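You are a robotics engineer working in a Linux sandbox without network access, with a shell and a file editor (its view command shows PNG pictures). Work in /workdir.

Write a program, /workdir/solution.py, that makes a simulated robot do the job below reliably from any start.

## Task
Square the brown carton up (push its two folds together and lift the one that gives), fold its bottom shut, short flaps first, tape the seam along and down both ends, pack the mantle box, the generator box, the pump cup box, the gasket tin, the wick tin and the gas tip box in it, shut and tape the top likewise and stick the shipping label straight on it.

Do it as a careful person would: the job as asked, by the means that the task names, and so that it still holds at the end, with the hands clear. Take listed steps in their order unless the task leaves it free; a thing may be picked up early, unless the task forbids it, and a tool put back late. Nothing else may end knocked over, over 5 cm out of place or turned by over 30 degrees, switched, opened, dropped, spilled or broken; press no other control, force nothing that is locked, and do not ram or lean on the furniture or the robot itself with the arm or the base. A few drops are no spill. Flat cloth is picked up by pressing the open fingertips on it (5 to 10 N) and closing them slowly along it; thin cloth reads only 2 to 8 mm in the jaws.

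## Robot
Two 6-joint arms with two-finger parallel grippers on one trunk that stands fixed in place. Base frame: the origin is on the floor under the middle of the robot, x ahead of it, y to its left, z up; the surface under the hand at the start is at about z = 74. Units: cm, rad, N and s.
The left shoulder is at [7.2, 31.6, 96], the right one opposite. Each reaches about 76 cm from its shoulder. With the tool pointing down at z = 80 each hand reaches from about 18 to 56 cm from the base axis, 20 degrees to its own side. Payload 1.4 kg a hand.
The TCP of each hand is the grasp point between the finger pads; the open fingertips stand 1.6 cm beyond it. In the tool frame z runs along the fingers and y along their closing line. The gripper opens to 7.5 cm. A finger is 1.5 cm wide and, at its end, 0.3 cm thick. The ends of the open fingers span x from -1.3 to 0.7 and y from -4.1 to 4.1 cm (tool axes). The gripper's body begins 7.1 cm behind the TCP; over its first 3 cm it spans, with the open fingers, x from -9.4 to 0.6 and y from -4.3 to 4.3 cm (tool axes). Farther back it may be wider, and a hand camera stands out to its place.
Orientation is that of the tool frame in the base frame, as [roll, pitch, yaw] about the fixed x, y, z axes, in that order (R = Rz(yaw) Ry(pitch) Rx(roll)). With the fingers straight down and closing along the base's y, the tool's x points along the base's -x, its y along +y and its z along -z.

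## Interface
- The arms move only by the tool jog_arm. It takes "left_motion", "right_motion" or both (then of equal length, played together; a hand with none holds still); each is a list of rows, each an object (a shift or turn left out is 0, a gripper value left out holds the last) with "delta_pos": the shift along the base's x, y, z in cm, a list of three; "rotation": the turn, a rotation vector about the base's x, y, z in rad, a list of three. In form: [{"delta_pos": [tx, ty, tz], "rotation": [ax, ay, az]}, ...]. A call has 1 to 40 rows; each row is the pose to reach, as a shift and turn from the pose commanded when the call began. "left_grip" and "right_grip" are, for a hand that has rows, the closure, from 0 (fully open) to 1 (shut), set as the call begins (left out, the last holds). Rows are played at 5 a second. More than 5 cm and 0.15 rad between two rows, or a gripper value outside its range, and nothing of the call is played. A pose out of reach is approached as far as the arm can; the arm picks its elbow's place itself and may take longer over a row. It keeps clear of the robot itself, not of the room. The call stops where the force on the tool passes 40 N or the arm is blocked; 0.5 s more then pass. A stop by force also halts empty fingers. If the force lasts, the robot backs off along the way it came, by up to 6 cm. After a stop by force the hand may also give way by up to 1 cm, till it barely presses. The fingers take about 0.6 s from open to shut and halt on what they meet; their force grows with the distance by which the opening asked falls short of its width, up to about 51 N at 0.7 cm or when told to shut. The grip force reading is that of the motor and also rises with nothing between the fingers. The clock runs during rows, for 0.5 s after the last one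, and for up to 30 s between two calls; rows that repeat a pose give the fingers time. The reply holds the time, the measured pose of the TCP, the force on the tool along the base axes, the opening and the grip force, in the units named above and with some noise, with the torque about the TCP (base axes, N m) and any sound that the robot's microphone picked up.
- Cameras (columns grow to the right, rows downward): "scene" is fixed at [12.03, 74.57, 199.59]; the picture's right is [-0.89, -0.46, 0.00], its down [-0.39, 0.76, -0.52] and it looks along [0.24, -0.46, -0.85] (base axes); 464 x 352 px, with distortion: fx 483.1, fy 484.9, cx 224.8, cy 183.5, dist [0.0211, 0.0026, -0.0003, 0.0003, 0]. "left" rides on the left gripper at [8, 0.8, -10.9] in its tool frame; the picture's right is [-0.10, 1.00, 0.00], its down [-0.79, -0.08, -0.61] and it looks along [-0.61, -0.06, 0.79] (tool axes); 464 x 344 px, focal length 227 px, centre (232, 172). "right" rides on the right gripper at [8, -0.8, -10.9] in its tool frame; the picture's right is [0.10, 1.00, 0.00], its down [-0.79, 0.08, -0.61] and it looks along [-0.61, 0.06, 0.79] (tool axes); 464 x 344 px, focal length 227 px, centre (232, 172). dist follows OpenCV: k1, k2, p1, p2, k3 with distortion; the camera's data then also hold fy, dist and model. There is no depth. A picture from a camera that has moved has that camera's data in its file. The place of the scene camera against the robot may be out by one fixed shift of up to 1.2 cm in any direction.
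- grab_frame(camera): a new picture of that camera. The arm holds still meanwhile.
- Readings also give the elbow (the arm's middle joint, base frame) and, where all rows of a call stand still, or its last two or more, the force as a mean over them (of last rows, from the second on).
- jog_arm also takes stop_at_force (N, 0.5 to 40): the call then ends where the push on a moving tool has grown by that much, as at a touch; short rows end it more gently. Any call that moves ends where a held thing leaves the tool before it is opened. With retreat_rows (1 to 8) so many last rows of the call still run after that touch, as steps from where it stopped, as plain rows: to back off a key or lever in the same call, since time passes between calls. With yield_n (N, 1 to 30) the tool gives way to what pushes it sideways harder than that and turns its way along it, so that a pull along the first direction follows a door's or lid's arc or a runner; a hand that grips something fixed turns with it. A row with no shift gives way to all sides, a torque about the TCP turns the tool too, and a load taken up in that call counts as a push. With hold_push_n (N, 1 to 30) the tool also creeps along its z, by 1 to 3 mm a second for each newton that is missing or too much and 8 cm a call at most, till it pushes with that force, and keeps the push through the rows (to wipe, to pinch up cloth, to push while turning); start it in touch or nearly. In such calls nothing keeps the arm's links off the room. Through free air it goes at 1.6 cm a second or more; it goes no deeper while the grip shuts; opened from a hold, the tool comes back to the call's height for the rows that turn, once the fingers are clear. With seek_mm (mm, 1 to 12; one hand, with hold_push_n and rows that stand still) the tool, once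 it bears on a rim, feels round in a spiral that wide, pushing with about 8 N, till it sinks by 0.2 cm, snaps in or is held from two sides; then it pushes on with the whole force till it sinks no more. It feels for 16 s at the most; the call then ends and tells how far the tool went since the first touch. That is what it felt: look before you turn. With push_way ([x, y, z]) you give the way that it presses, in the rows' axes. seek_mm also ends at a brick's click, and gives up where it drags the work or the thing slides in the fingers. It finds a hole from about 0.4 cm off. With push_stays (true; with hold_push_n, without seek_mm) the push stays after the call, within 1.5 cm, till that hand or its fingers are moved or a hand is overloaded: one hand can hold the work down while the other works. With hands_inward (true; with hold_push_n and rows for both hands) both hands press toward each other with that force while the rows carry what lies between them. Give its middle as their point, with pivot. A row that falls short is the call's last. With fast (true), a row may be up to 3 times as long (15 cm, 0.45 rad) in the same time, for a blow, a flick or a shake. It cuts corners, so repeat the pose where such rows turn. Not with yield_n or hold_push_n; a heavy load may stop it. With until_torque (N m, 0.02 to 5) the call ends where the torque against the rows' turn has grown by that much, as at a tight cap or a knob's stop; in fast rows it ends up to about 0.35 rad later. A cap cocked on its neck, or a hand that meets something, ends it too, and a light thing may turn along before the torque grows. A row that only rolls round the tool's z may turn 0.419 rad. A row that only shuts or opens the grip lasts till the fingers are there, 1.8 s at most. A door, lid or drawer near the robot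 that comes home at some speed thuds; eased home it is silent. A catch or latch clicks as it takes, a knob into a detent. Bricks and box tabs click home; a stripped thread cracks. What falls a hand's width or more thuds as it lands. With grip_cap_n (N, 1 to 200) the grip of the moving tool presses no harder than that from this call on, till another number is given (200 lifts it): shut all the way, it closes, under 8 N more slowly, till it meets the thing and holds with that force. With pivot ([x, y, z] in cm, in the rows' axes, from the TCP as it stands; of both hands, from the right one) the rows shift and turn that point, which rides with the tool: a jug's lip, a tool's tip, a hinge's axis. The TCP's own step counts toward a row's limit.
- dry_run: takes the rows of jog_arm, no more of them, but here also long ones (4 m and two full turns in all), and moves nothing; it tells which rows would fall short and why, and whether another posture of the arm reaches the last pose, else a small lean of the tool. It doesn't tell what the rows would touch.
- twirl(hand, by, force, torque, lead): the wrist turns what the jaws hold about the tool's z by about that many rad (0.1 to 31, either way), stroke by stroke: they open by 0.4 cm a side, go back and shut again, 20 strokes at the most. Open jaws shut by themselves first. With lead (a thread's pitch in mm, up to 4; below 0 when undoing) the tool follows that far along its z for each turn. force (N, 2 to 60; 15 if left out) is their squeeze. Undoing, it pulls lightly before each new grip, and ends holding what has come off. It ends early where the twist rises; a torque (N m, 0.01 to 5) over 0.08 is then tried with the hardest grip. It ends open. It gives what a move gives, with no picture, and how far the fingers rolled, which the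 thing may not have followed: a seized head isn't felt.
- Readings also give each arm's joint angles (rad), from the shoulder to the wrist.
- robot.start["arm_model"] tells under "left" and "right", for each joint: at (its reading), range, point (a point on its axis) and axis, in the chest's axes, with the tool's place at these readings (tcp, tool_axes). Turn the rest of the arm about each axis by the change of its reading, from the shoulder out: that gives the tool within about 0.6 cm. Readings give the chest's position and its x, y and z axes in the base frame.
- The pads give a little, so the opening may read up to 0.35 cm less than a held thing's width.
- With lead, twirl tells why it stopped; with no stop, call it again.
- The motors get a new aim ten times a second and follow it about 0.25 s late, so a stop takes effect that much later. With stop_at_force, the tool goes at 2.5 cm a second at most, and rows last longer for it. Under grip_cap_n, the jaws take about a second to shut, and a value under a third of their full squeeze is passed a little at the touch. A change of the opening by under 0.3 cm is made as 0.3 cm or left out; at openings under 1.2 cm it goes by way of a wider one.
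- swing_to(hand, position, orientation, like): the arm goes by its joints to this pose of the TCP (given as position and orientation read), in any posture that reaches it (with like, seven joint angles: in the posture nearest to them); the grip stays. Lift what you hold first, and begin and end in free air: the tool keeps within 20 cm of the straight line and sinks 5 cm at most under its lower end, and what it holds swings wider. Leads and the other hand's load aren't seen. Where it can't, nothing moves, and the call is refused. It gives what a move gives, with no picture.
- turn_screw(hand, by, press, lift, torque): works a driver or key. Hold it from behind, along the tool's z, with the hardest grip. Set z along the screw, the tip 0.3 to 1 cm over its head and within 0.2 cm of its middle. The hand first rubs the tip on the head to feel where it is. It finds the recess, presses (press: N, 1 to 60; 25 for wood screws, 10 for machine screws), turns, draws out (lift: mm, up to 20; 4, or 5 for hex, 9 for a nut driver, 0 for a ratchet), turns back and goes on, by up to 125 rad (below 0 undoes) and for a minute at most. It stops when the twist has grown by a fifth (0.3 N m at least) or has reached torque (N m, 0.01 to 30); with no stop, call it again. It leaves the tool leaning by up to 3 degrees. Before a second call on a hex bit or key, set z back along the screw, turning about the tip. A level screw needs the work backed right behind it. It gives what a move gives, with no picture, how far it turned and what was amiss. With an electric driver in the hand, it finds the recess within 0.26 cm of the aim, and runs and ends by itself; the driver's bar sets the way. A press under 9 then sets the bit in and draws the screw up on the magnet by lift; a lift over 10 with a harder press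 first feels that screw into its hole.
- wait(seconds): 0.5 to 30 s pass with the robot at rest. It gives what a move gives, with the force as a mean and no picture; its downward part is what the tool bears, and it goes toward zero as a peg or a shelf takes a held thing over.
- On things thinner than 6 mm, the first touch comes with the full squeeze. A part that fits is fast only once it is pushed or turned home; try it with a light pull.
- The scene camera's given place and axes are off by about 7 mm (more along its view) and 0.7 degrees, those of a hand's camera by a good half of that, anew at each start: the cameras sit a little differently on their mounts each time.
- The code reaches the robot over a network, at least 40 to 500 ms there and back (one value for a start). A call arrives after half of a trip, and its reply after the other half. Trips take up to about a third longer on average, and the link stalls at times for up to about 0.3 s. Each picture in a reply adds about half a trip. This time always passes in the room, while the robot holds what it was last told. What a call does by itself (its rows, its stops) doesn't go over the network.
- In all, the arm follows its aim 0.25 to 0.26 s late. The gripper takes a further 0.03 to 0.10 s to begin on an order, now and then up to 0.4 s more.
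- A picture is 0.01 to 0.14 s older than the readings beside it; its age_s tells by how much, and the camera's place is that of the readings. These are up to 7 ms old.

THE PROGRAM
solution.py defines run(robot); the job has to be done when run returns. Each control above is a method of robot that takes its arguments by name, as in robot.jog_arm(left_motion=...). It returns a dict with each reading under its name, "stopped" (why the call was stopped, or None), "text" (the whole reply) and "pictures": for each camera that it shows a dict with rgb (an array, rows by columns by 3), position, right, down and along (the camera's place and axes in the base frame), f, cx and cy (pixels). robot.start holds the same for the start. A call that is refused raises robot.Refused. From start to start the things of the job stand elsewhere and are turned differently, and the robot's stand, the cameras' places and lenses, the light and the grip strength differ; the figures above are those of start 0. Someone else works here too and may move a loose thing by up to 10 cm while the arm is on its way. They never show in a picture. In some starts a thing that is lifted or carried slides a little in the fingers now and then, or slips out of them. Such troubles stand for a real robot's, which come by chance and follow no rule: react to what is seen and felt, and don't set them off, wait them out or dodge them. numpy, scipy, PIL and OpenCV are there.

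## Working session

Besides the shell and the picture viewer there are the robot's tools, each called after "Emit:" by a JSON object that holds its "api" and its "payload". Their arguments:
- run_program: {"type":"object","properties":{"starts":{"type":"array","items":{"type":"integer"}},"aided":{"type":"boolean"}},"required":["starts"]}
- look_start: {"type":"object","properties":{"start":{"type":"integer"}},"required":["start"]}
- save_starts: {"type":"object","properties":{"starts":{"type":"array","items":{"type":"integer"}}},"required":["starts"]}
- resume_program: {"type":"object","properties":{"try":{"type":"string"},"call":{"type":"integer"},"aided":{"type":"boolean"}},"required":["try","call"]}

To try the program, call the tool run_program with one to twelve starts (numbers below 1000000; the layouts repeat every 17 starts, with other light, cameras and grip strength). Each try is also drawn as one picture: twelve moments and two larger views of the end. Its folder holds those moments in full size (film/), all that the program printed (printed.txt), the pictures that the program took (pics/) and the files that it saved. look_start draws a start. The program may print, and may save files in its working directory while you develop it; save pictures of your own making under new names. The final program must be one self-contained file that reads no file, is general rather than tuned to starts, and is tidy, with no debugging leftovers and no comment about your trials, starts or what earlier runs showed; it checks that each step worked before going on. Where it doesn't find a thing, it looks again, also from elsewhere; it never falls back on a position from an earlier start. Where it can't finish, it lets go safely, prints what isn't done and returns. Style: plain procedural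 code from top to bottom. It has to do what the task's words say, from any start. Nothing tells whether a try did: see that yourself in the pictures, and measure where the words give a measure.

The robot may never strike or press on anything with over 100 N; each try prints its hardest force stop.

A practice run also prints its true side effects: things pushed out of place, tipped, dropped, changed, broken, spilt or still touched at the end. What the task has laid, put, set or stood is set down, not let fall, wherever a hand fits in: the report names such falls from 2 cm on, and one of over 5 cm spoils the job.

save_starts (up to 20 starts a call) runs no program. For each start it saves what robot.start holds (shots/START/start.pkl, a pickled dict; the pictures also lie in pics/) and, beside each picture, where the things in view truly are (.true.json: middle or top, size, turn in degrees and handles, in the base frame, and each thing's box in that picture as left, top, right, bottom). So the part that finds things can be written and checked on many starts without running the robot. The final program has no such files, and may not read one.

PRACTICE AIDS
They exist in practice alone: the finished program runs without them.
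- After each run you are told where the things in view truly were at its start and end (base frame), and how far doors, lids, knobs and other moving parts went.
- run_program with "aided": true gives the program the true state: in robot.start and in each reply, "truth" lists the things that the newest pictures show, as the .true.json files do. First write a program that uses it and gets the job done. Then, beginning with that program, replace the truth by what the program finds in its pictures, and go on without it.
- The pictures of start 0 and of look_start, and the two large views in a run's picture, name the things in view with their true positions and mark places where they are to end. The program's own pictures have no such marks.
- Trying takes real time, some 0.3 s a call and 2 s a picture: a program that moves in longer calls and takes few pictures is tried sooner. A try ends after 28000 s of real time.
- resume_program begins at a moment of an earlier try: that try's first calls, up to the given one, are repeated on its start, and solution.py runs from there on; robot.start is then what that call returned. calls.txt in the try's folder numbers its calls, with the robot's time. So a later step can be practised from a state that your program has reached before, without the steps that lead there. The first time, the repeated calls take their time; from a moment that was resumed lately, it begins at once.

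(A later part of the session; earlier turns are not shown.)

```bash
cd /workdir && ls && wc -l p/* && cat extra.py | head -80 && cat build.py
```

```text
__pycache__
an1.py
an10.py
an11.py
an12.py
an13.py
an14.py
an15.py
an16.py
an17.py
an18.py
an19.py
an2.py
an20.py
an21.py
an22.py
an23.py
an24.py
an25.py
an26.py
an27.py
an28.py
an29.py
an3.py
an30.py
an31.py
an32.py
an33.py
an34.py
an35.py
an36.py
an37.py
an38.py
an39.py
an4.py
an40.py
an41.py
an5.py
an6.py
an7.py
an8.py
an9.py
build.py
c0.py
c1.py
c2.py
c3.py
c4.py
c5.py
col.py
cset.py
d1.py
dev.py
dry2.pkl
e1.png
e1.py
e10.py
e11.py
e12.py
e13.py
e14.py
e15.py
e16.py
e17.py
e2.png
e2.py
e20.py
e3.py
e30.png
e4.py
e45.png
e5.py
e6.py
e60.png
e7.py
e8.py
e9.py
extra.py
fake.py
fake_extra.py
fk.sh
h.png
h0.png
h1.png
j_cal.py
job.py
job_a.py
job_b.py
kin.py
lay.py
lc.sh
lg.py
lg.sh
lib0.py
lib1.py
lib2.py
mk.py
mk.sh
mont.py
mosaic.py
off.py
ov.py
p
par.sh
pic.py
pics
rows.py
runs
shots
solution.py
start0
sub.py
t.py
t0.png
t1.png
t2.png
t2.py
t3.png
tabs.py
v
warp.py
   215 p/p1_geometry.py
   214 p/p2_motion.py
   166 p/p3_views.py
   178 p/p4_fit.py
    80 p/p5_things.py
   208 p/p6_job.py
   228 p/p7_fold.py
   282 p/p8_tape.py
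   162 p/p8b_fetch.py
   260 p/p9_pack.py
    71 p/pa_label.py
    46 p/pz_run.py
  2110 total
def wrap(name, after, before=None):
    g = globals(); f = g[name]
    def w(*a, **k):
        if before: before(*a, **k)
        r = f(*a, **k); after(r, *a, **k); return r
    w.__name__ = name; g[name] = w
    for i, s in enumerate(STEPS):
        if s is f: STEPS[i] = w
def true_carton(T=None):
    T = DEV['truth'] if T is None else T; up = known.get('rim', 92) < 88; end = 'top' if up else 'bottom'
    now = lambda n: T.get('brown carton ' + n, {}).get('now', np.nan)
    t = now('left wall'); t = 180 - now('back wall') if np.isnan(t) else t; sh = (t - 90) * (-1 if up else 1)
    fl = [now('%s %s flap' % (k, end)) for k in (('right', 'left') if up else ('left', 'right')) + ('front', 'back')]
    if 'brown carton' not in T: return np.r_[np.nan, np.nan, np.nan, sh, fl], np.nan
    o = T['brown carton']; yaw = wrapped(o['yaw'], 180); c = np.array(o['centre']) - 7.67 * direction(yaw + 90 + np.nan_to_num(sh))
    return np.r_[c[:2], yaw, sh, fl], c[2]
SC = [0]
for n in ('fit', 'best_fit'): wrap(n, lambda r, *a, **k: SC.__setitem__(0, r[1]))
def _flat(r):
    o = DEV['truth'].get('brown carton inside'); log('flat', fm(r), '%.2f' % SC[0], 'true', o and fm(np.r_[(o['top'] + turn(Z, o['yaw']) @ vec(7.5, 4.45, 0))[:2], o['yaw'] + 90]))
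wrap('see_flat', _flat)
def _carton(r, *a, **k):
    if LOG[-1].startswith('%d carton' % DEV['n']): LOG.pop()
    r = known['carton']; DEV['keep'](); t, z = true_carton(); log('carton', fm(r[:2]), fm(r[2:], 0), '%.2f' % SC[0], 'true', fm(t[:2]), fm(t[2:], 0), 'z%.1f' % z)
wrap('see_carton', _carton); wrap('see_flap', _carton)
def PEEK(tag=''):
    peek(tag)
def peek(tag=''):
    link['robot'].grab_frame(camera='scene'); t, z = true_carton(); log('peek', tag, fm(t[:2]), fm(t[2:], 0), 'z%.1f' % z, 'w%.2f' % width('right'))
for n in ('fold_far_flap', 'fold_flap', 'crease_flap', 'lead', 'slide_to'): wrap(n, lambda r, *a: None, lambda *a, n=n: log('>', n, a[0] if a else ''))
def true_gun(T=None):
    from scipy.optimize import least_squares
    o = (T or DEV['truth']).get('red tape gun')
    if not o: return None
    c = np.array(o['centre']); v = np.array(o['handles'][0]) - c
    if o['tilt'] < 8: G = turn(Z, o['yaw'])
    else:
        f0 = turn(-Y, -10.6) @ -unit(v); f0 = unit(f0 - (f0 @ direction(100)) * direction(100)); s0 = -direction(100); G0 = np.array([f0, cross(s0, f0), s0]).T
        def res(r):
            G = rotation(r) @ G0
            return np.r_[(G @ vec(-9.3, -1.78, 0) - v) / 0.04, (G[:, 0] @ direction(o['yaw'] + 90)) / (0.005 * np.linalg.norm(G[:2, 0]) + 1e-4), (G[2, 2] - cos(o['tilt'])) / 0.005]
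        G = rotation(least_squares(res, ZERO).x) @ G0
    return c + 14.16 * G[:, 0] - 4.85 * G[:, 1], G[:, 0], G[:, 1]
def gunpeek(tag=''):
    if DEV['fake']: return
    link['robot'].grab_frame(camera='scene'); link['robot'].grab_frame(camera='right'); g = true_gun(); t, z = true_carton(); p, R = pose('right'); o, a = GUN_GRIP; r = p + R @ (-o @ a)
    m, A, L = top_frame(); M = np.array([A, L, Z]); lam = lambda n: np.degrees(np.arcsin(n @ A))
    log('gun', tag, 'est', fm(M @ (r - m)), '%.0f' % lam(R @ a[0]), 'true', g and fm(M @ (g[0] - m)) + ' %.0f side %.0f skew %.0f/%.0f' % (lam(g[1]), np.degrees(np.arcsin(g[1] @ L)), wrapped(heading(cross(g[2], g[1])) - heading(L)), wrapped(heading(-R @ a[2]) - heading(L))), 'F', fm(M @ effort('right'), 0), fm(t[:2]), fm(t[2:], 0))
wrap('roll', lambda r, p: gunpeek(fm(p[-1][:3]) + ' '.join(r)) if p in (FAR_WALL, FAR_EDGE, SEAM) else log('heard', *heard))
def items(tag=''):
    T = DEV['truth']; t, z = true_carton()
    if np.isnan(t[0]): t = known['carton']
    m, A, L = frame(t); M = np.array([A, L, Z])
    log('items', tag, *['%s%s%.0f' % (n[:3], fm(M @ (T[n]['centre'] - m)), T[n]['tilt']) for n in ORDER if n in T and abs((T[n]['centre'] - m) @ L) < 9])
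wrap('fit_item', lambda r, n, *a: DEV['stage'] == 'pack' and log('item', n[:4], fm(r[0]), '%.2f' % r[1], n in DEV['truth'] and fm(np.r_[DEV['truth'][n]['centre'], DEV['truth'][n]['yaw']])))
wrap('take_item', lambda r, n: log('w%.2f p%.0f' % (width('left'), -57 * r[1][2, 0])))
wrap('best_fit', lambda r, m, st, *a: len(st[0]) == 4 and st[0][1] == 0 and log('inhand', fm(r[0]), '%.2f' % r[1], *['t%.0f' % o['tilt'] for n, o in DEV['truth'].items() if n in ORDER and o['centre'][2] > 85]))
wrap('handle_breadth', lambda r: log('breadth %.1f %.1f' % (r, 16 * math.log(r / known.get('handle', r)))))
wrap('draw_to', lambda r, *a: None, lambda *a: log('> draw'))
wrap('tape_contrasts', lambda r: log('tape', fm(100 * r, 0)))
wrap('find_label', lambda r, *a: log('label seen', fm(r[0]), '%.2f' % r[1]))
wrap('hold_flaps', lambda r: log('held %.2f' % (pose('left')[0] - aim['left'][0])[2]))
wrap('check_label', lambda r: log('label score %.2f' % SC[0]))
wrap('pack', lambda r: items())
wrap('see_on_end', lambda r: log('on end', fm(known['on end']), '%.2f' % SC[0], *[fm(o['centre']) + '%.0f/%.0f' % (o['yaw'], o['tilt']) for n, o in DEV['truth'].items() if n == 'brown carton']))
wrap('see_gun', lambda r: log('gun at', fm(known['gun']), '%.2f' % SC[0], true_gun() and fm(true_gun()[0])))

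def labelpeek(tag=''):
    link['robot'].grab_frame(camera='scene'); link['robot'].grab_frame(camera='right'); o = DEV['truth'].get('shipping label'); t, z = true_carton(); m, A, L = frame(t)
    log('label', tag, o and (o['centre'], o['yaw'], o['tilt'], o['foot_top_z']), o and fm([(o['centre'] - m) @ A, (o['centre'] - m) @ L, wrapped(o['yaw'] + 90 - t[2], 180)]))
wrap('take_label', lambda r: labelpeek('up')); wrap('stick_label', lambda r: labelpeek('end'))

import sys as _sys
CUTS = {'set_upright': [0.25, 0.45, 0.7]}
_play = play
def play(poses, jaws, options):
    f = _sys._getframe(3).f_code.co_name
    if CUTS.get(f) and len(poses) > 20:
        k = int(CUTS[f].pop(0) * len(poses)); hand = list(poses[0])[0]
        _play(poses[:k], jaws, options); _play(poses[k - 1:k] * 2, {hand: 1.5}, {}); _play(poses[k - 1:k] * 3, {hand: 0}, {})
"""python3 build.py [final | run_folder last_stage_done] [stop_stage] -> solution.py"""
import sys,pickle,base64,os,glob,py_compile
src=''.join(open(f).read() for f in sorted(glob.glob('p/p*.py'))); a=sys.argv[1:]; blob=None
if a!=['final']:
    if a and a[0].startswith('runs'):
        st=pickle.load(open(a[0]+'/states.pkl','rb'))[a[1]]; a=a[2:]
        blob=base64.b64encode(pickle.dumps(st)).decode(); print('resume call',st['n'])
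    src+='\nBLOB=%r\nSTOP=%r\nEXTRA=%r\n'%(blob,a[0] if a else None,open('extra.py').read())+open('dev.py').read()
open('solution.py','w').write(src); py_compile.compile('solution.py',doraise=True)
```

```bash
cd /workdir && cat p/p1_geometry.py p/p2_motion.py
```

```text
"""Set up a flat carton, tape its bottom, pack the order, tape its top and label it.

Lengths are in cm, forces in N, angles in degrees (joint angles in rad). A pose is a point and a matrix whose
columns are the tool's axes; a waypoint is a pose, optionally with the force that the hand is to exert there.
"""
import itertools
import math
import re

import cv2
import numpy as np

X, Y, Z = np.eye(3)
ZERO = np.zeros(3)
SIDE = {'left': 1.0, 'right': -1.0}
TABLE = 74.0
BOARD = 75.2                      # top of the two boards
HALF_LENGTH, HALF_WIDTH, HEIGHT = 11.0, 7.5, 10.1      # inside of the carton
FLAP, CARD = 7.5, 0.35


class Trouble(Exception):
    """A step did not work."""


class Slipped(Trouble):
    """The tape gun has left the fingers."""


# ---------------------------------------------------------------- geometry

def vec(*values):
    return np.array(values, float)


def unit(v):
    return v / np.linalg.norm(v)


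def level(v):
    return v * (1, 1, 0)


def sin(degrees):
    return math.sin(math.radians(degrees))


def cos(degrees):
    return math.cos(math.radians(degrees))


def cross(a, b):
    return vec(a[1] * b[2] - a[2] * b[1], a[2] * b[0] - a[0] * b[2], a[0] * b[1] - a[1] * b[0])


def rotation(vector):
    return cv2.Rodrigues(np.asarray(vector, float))[0]


def turn(axis, degrees):
    return rotation(unit(axis) * math.radians(degrees))


def between(A, B):
    """Rotation vector that takes the axes A to the axes B."""
    return cv2.Rodrigues(B @ A.T)[0].ravel()


def tool(z, x):
    """Axes with the given z, and with x as near to the given one as can be."""
    z = unit(z)
    x = unit(x - z * (x @ z))
    return np.array([x, cross(z, x), z]).T


def tilted(toward, degrees):
    """Straight down, leant toward a level direction."""
    return toward * sin(degrees) - Z * cos(degrees)


def direction(degrees):
    return vec(cos(degrees), sin(degrees), 0)


def heading(v):
    return math.degrees(math.atan2(v[1], v[0]))


def wrapped(angle, period=360):
    return (angle + period / 2) % period - period / 2


# ---------------------------------------------------------------- the arms

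LOW = vec(-2.58, -1.536, 0.27, -1.536, 0.035, -2.06)
HIGH = vec(3.02, 2.06, 3.054, 1.536, 3.107, 2.06)
UPPER_ARM, FOREARM, FOREARM_ANGLE = 26.4, math.hypot(24.5, 6), math.atan2(6, 24.5)
FLANGE = np.array([-Z, Y, X]).T
STIFFNESS = vec(80, 80, 80, 10, 10, 10)                      # of the motors, N m / rad
FRICTION = vec(4.5, 13, 9, 5, 5, 7) / 1000                   # lag that it causes, rad
FLEX = np.radians([0.06, 0.06, 0.05, 0.25, 0.75, 0.65])      # give behind the encoders, rad / N m
PLAY = np.radians([0, 0.06, 0.02, 0.16, 0.15, 0.06])
LINK_WEIGHTS = vec(14.4, 9.6, 4.6, 3.9, 7.4)
HAND_CORNERS = np.array([[9, 0, -10.9], [-9.4, 4.3, -7.1], [-9.4, -4.3, -7.1], [0.6, 4.3, -7.1], [0.6, -4.3, -7.1], [-4.4, 0, -14]])
HAND_CAPSULES = np.array([[4.01, -6.49, -3.39, -8.55, 5.74, -0.46, 0.21], [-4.43, 0.57, -7.07, -2.34, 0.46, -16.74, 0.73],
                          [3.52, 1.25, -8.02, 11.33, 0.02, -11.65, 0.6], [-6, -10.24, -11.95, -0.4, 7.65, -9.77, 0.85],
                          [1.47, -1.59, 7.25, -6.7, -4.31, -4.29, 0.54], [-10.36, -5.82, -10.33, -13.29, 4.26, -13.87, 0.59]])

joint_error = {hand: np.zeros(6) for hand in SIDE}           # true angle less its reading, found by calibrate()
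base_error = {hand: ZERO for hand in SIDE}                   # shift of the whole arm, likewise
mount_error = {hand: np.zeros(6) for hand in SIDE}           # shift and turn of the hand's camera, likewise


def shoulder(hand):
    return vec(6, 30 * SIDE[hand], 96) + base_error[hand]


def outward(hand, p):
    return unit(level(p - shoulder(hand)))


def forward(hand, q):
    """TCP, tool axes, and a point on and the axis of each joint."""
    s = SIDE[hand]
    chain = [(shoulder(hand), -s * Z, q[0]), (2 * X, Y, q[1]), (UPPER_ARM * Z, Y, q[2] - math.pi / 2),
             (vec(24.5, 0, 6), Y, q[3]), (7.4 * X, s * Z, q[4] - math.pi / 2), (ZERO, -s * X, q[5])]
    p, R, points, axes = ZERO, np.eye(3), [], []
    for offset, axis, angle in chain:
        p = p + R @ offset
        points.append(p)
        axes.append(R @ axis)
        R = R @ rotation(axis * angle)
    return p + R @ vec(16.63, 0, -4.4), R @ FLANGE, np.array(points), np.array(axes)


def inverse(hand, p, R):
    """Joint angles for a pose; the elbow's goes on below its limit where the pose is too far."""
    s = SIDE[hand]
    d = p - 16.63 * R[:, 2] - 4.4 * R[:, 0] - shoulder(hand)
    swing = math.atan2(d[1], d[0])
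    M = rotation(-swing * Z) @ R @ FLANGE.T
    pitch = math.atan2(-M[2, 0], M[0, 0])
    r, z = math.hypot(d[0], d[1]) - 2 - 7.4 * math.cos(pitch), d[2] + 7.4 * math.sin(pitch)
    c = (r * r + z * z - UPPER_ARM ** 2 - FOREARM ** 2) / (2 * UPPER_ARM * FOREARM)
    bend = math.acos(max(c, -1)) if c < 1 else 3 * (1 - c)
    lift = math.atan2(r, z) - math.atan2(FOREARM * math.sin(bend), UPPER_ARM + FOREARM * math.cos(bend))
    elbow = bend + FOREARM_ANGLE
    return vec(-s * swing, lift, elbow, wrapped(pitch - lift - elbow + math.pi / 2, 2 * math.pi),
               math.pi / 2 + s * math.asin(min(1, max(-1, M[1, 0]))), -s * math.atan2(-M[1, 2], M[1, 1]))


def jacobian(hand, q):
    """Joint torques per unit of force (N) and torque (N m) at the TCP."""
    p, _, points, axes = forward(hand, q)
    return np.hstack([np.cross(axes, p - points) / 100, axes])


def own_weight(hand, q):
    """Joint torques from the arm's weight."""
    p, R, points, axes = forward(hand, q)
    centres = np.vstack([(points[1:4] + points[2:5]) / 2, points[4], p + R @ vec(-3.5, 0, -10)])
    moments = (centres - points[:, None]) * (np.triu(np.ones((6, 5)), -1) * LINK_WEIGHTS)[..., None]
    return (axes * np.cross(moments.sum(1), -Z)).sum(1) / 100


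def give(torques):
    return FLEX * torques + PLAY * np.tanh(torques / 0.05)


def stand_room(hand, q):
    """How far the camera and the wrist stay off the robot's stand and the upper arm, beyond what the controller insists on."""
    p, R, points, _ = forward(hand, q)
    camera, upper_arm = p + R @ vec(8, 0, -10.9), unit(points[2] - points[1])
    along = np.clip((camera - points[1]) @ upper_arm, 0, UPPER_ARM)
    parts = np.vstack([camera, points[3:5]]) - base_error[hand]
    return min(np.linalg.norm(camera - points[1] - along * upper_arm) - np.interp(along, (5, 8), (7.6, 6.7)),
               *(np.hypot(np.maximum(parts[:, 0] - 14.7, 0), np.maximum(parts[:, 2] - 85, 0)) - (4.3, 6.3, 5.4)))


def margin(hand, p, R, *_):
    """How far a pose stays inside the joints' ranges and off the robot's stand, in rad or tens of cm."""
    q = inverse(hand, p, R)
    read = q - joint_error[hand]
    joints = np.minimum(np.minimum(q, read) - LOW, HIGH - np.maximum(q, read))
    joints[2] *= 0.25 if joints[2] > 0 else 1
    return min(joints.min(), stand_room(hand, read) / 10)


def lean(hand, p, R, wanted=0.09):
    """The axes R, leant away from the shoulder by as little as it takes to reach p."""
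    axis, options = cross(outward(hand, p), Z), []
    for angle in range(0, 62, 2):
        room = margin(hand, p, turn(axis, angle) @ R)
        options.append((min(room, wanted) - 0.0015 * angle, angle))
        if room > wanted:
            break
    return turn(axis, max(options)[1]) @ R


def clearance(poses):
    """Room between the two arms, at commanded poses, beyond what the controller insists on."""
    parts = []
    for hand, (p, R, *_) in poses.items():
        p, joints = p - base_error[hand], forward(hand, inverse(hand, p, R))[2] - base_error[hand]
        mirror = vec(1, SIDE[hand], 1)
        parts.append((np.vstack([p + HAND_CAPSULES[:, :3] * mirror @ R.T, joints[1:4]]),
                      np.vstack([p + HAND_CAPSULES[:, 3:6] * mirror @ R.T, joints[2:5]]),
                      np.r_[HAND_CAPSULES[:, 6], 5.72, 4.06, 2.71]))
    (a, b, r1), (c, d, r2) = parts
    u, v, w = (b - a)[:, None], d - c, a[:, None] - c
    uu, uv, vv, uw, vw = ((m * n).sum(-1) for m, n in ((u, u), (u, v), (v, v), (u, w), (v, w)))
    s = np.clip((uv * vw - vv * uw) / (uu * vv - uv * uv + 1e-9), 0, 1)
    t = np.clip((uv * s + vw) / vv, 0, 1)
    s = np.clip((uv * t - uw) / uu, 0, 1)
    return (np.linalg.norm(w + s[..., None] * u - t[..., None] * v, axis=-1) - r1[:, None] - r2).min()


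# ---------------------------------------------------------------- moving

OPEN = 7.5
MOST_LAG = 7.0                    # farther behind its command than this, an arm soon counts as blocked
TIP = vec(-0.3, 0, 1.55)          # end of the shut fingers, in the tool's axes
link = {}                         # the robot and its newest reply
heard = []                        # sounds that the robot has reported
command, aim = {}, {}             # per hand: the pose last commanded, and the true waypoint that it was to bring about
lag, bias = {}, {}                # per hand: joint angles added to commands against friction and what else is missed
load = {hand: (0, ZERO, ZERO) for hand in SIDE}              # weight held, its centre, and the point that does the pushing
borne = {hand: 0.0 for hand in SIDE}                         # as much of that weight as the hand has taken up


def readings(hand):
    return np.delete(link['reply'][hand + '_joint angles'], 2)


def width(hand):
    return link['reply'][hand + '_gripper_width']


def grips(hand):
    return width(hand) > 0.12 and link['reply'][hand + '_gripper_force'] > 5


def torques(hand, q, R, force):
    """What the joints give to exert a force and bear the load."""
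    _, centre, tip = load[hand]
    weight = borne[hand] * Z
    return jacobian(hand, q) @ np.r_[force + weight, (cross(R @ centre, weight) + cross(R @ tip, force)) / 100]


def strain(hand):
    """Joint torques as the motors' lag behind their command shows them."""
    behind = inverse(hand, *command[hand]) - readings(hand)
    return STIFFNESS * (behind - np.clip(behind, -0.7 * FRICTION, 0.7 * FRICTION))


def pose(hand):
    """Where the hand truly is."""
    q = readings(hand)
    return forward(hand, q + joint_error[hand] + give(own_weight(hand, q) - strain(hand)))[:2]


def effort(hand):
    """The force that the hand exerts."""
    q = readings(hand)
    R = forward(hand, q)[1]
    idle = torques(hand, q, R, ZERO)
    J = np.array([torques(hand, q, R, axis) - idle for axis in np.eye(3)]).T
    doubt = STIFFNESS * FRICTION
    return np.linalg.lstsq(J / doubt[:, None], (strain(hand) - idle) / doubt, rcond=None)[0]


def restart(hand):
    """Take the hand's present pose as its command, as the robot does after a stop."""
    command[hand] = forward(hand, readings(hand))[:2]
    aim[hand] = pose(hand) + (ZERO,)
    lag[hand], bias[hand], borne[hand] = np.zeros(6), np.zeros(6), 0.0


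def blend(a, b, part):
    """The pose or waypoint that lies a part of the way from a to b."""
    return (a[0] + part * (b[0] - a[0]), rotation(part * between(a[1], b[1])) @ a[1],
            *[f + part * (g - f) for f, g in zip(a[2:], b[2:])])


def divide(start, goals, shift, angle):
    """Steps from start through the goals (each a pose or waypoint per hand), none longer than given."""
    steps = []
    for goal in goals:
        count = math.ceil(max(1e-6, *[max(np.linalg.norm(b[0] - a[0]) / shift, np.linalg.norm(between(a[1], b[1])) / angle,
                                          *[np.linalg.norm(g - f) / 1.8 for f, g in zip(a[2:], b[2:])])
                                      for a, b in ((start[hand], goal[hand]) for hand in goal)]))
        steps += [{hand: blend(start[hand], goal[hand], k / count) for hand in goal} for k in range(1, count + 1)]
        start = goal
    return steps


def command_for(hand, waypoint):
    """The pose to command next so that the soft arm truly comes to the waypoint."""
    p, R, force = waypoint
    q = inverse(hand, p, R)
    lag[hand] = np.clip(lag[hand] + 4 * (q - inverse(hand, *aim[hand][:2])), -FRICTION, FRICTION)
    borne[hand] += np.clip(load[hand][0] - borne[hand], -0.7, 0.7)
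    aim[hand] = waypoint
    given = torques(hand, q, R, force)
    given *= MOST_LAG / max(MOST_LAG, 100 * np.linalg.norm(jacobian(hand, q)[:, :3].T @ (given / STIFFNESS)))
    q = q - joint_error[hand] - give(own_weight(hand, q) - given) + given / STIFFNESS + lag[hand] + bias[hand]
    return forward(hand, np.clip(q, LOW + 0.005, HIGH - 0.005))[:2]


def realign(hand):
    """Make the robot's command the one on record again."""
    p, R = command[hand]
    angles = [math.atan2(R[2, 1], R[2, 2]), -math.asin(R[2, 0]), math.atan2(R[1, 0], R[0, 0])]
    try:
        link['reply'] = link['robot'].swing_to(hand=hand, position=(p - base_error[hand]).tolist(), orientation=angles,
                                               like=list(link['reply'][hand + '_joint angles']))
    except link['robot'].Refused:
        restart(hand)
    if link['reply']['stopped']:
        restart(hand)


def play(poses, jaws, options):
    """Have the robot go through the poses. Tells whether it got to their end, or nearly."""
    hands, missed = list(poses[0]), 0
    while poses and missed < 2.5:
        poses = divide(command, poses, 4.8, 0.145)
        call = dict(options, **{hand + '_grip': float(1 - opening / OPEN) for hand, opening in jaws.items()})
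        for hand in hands:
            p, R = command[hand]
            call[hand + '_motion'] = [{'delta_pos': (one[hand][0] - p).tolist(), 'rotation': between(R, one[hand][1]).tolist()}
                                      for one in poses[:40]]
        reply = link['reply'] = link['robot'].jog_arm(**call)
        heard.extend(re.findall(r'\w+', reply['text'].partition('heard:')[2].partition('\n')[0]))
        if reply['stopped']:
            for hand in SIDE:
                restart(hand)
            return False
        shorts = re.findall(r'(\w+) hand out of reach.*?row (\d+): .*?short by ([\d.]+) cm', reply['text'])
        played = min([len(poses), 40] + [int(row) for _, row, _ in shorts])
        command.update(poses[played - 1])
        poses = poses[played:]
        for hand, _, distance in shorts:
            if hand in jaws and float(distance) == 0:          # jaws that open under strain leave the hand where it stands
                command[hand] = forward(hand, readings(hand))[:2]
                missed += 0.1
            else:
                missed += 0.2 + float(distance)
    for hand in hands if missed > 0.15 else ():
        if missed >= 2.5:
            restart(hand)
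        realign(hand)
    return missed < 2.5


def move(paths, step=2.6, angle=0.08, jaws=None, hold=0, **options):
    """Take one hand or both through as many waypoints each. Tells whether they got through without a stop."""
    goals = [{hand: (*w, ZERO)[:3] for hand, w in zip(paths, ways)} for ways in zip(*paths.values())]
    steps = divide(aim, goals, step, angle)
    if min(margin(hand, *w) for one in steps for hand, w in one.items()) < -0.15:
        raise Trouble('a pose is out of reach')
    poses = [{hand: command_for(hand, w) for hand, w in one.items()} for one in steps + steps[-1:] * hold]
    return play(poses, jaws or {}, options)


def go(hand, *waypoints, jaws=None, **options):
    return move({hand: waypoints}, jaws=None if jaws is None else {hand: jaws}, **options)


def grip(hand, opening, hold=3, **options):
    return go(hand, aim[hand], jaws=opening, hold=hold, **options)


def settle(hand, tolerance=0.12):
    """In free air, correct what the hand has fallen short of its aim."""
    for _ in range(2):
        p, R = pose(hand)
        if np.linalg.norm(p - aim[hand][0]) < tolerance:
            return
        miss = inverse(hand, *aim[hand][:2]) - inverse(hand, p, R)
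        push = np.where(np.abs(miss) > 0.002, np.sign(miss) * FRICTION, lag[hand])
        bias[hand] = bias[hand] + np.where(push * lag[hand] > 0, miss, 0)
        lag[hand] = push
        go(hand, aim[hand], hold=1)


def tipped(p, R, force=ZERO):
    """The waypoint that puts the fingertips, or the middle between them, at p."""
    return p - R @ TIP, R, force


def leaning(hand, p, R, force=ZERO):
    """The same, with the axes leant as far as reaching there takes."""
    return tipped(p, lean(hand, p - R @ TIP, R), force)


def over(hand, p, R, height):
    """A reachable pose that lies so far back from p."""
    p = p - height * unit(R[:, 2] - Z) - 0.3 * max(0, height - 4) * outward(hand, p) * (np.linalg.norm(level(p - shoulder(hand))) > 42)
    return p, lean(hand, p, R, 0.07)


def both(*stages, **options):
    """Move both hands; each stage is a function that gives a hand's waypoint."""
    return move({hand: [stage(hand) for stage in stages] for hand in SIDE}, **options)


def by_joints(hand, *poses, count=6):
    """Waypoints from the first of the poses through the others, evenly spaced in the joints."""
    angles = [inverse(hand, *one[:2]) for one in poses]
    return [forward(hand, a + (b - a) * k / count)[:2] for a, b in zip(angles, angles[1:]) for k in range(1, count + 1)]


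def parked(hand):
    return vec(32, 28 * SIDE[hand], 103), tool(vec(0.35, -0.2 * SIDE[hand], -1), -X)


def swing(goals, **options):
    """Move hands quickly by their joints; goals holds as many poses for each."""
    return move({hand: by_joints(hand, aim[hand], *poses) for hand, poses in goals.items()}, step=3.5, angle=0.12, **options)


def withdraw(hand):
    """Let go, rise and park."""
    p, R, _ = aim[hand]
    high = level(p) + max(p[2], 102) * Z
    go(hand, (p, R), jaws=min(OPEN, width(hand) + 2), hold=3)
    go(hand, (high, lean(hand, high, R)))
    swing({hand: [parked(hand)]}, jaws={hand: OPEN})
```

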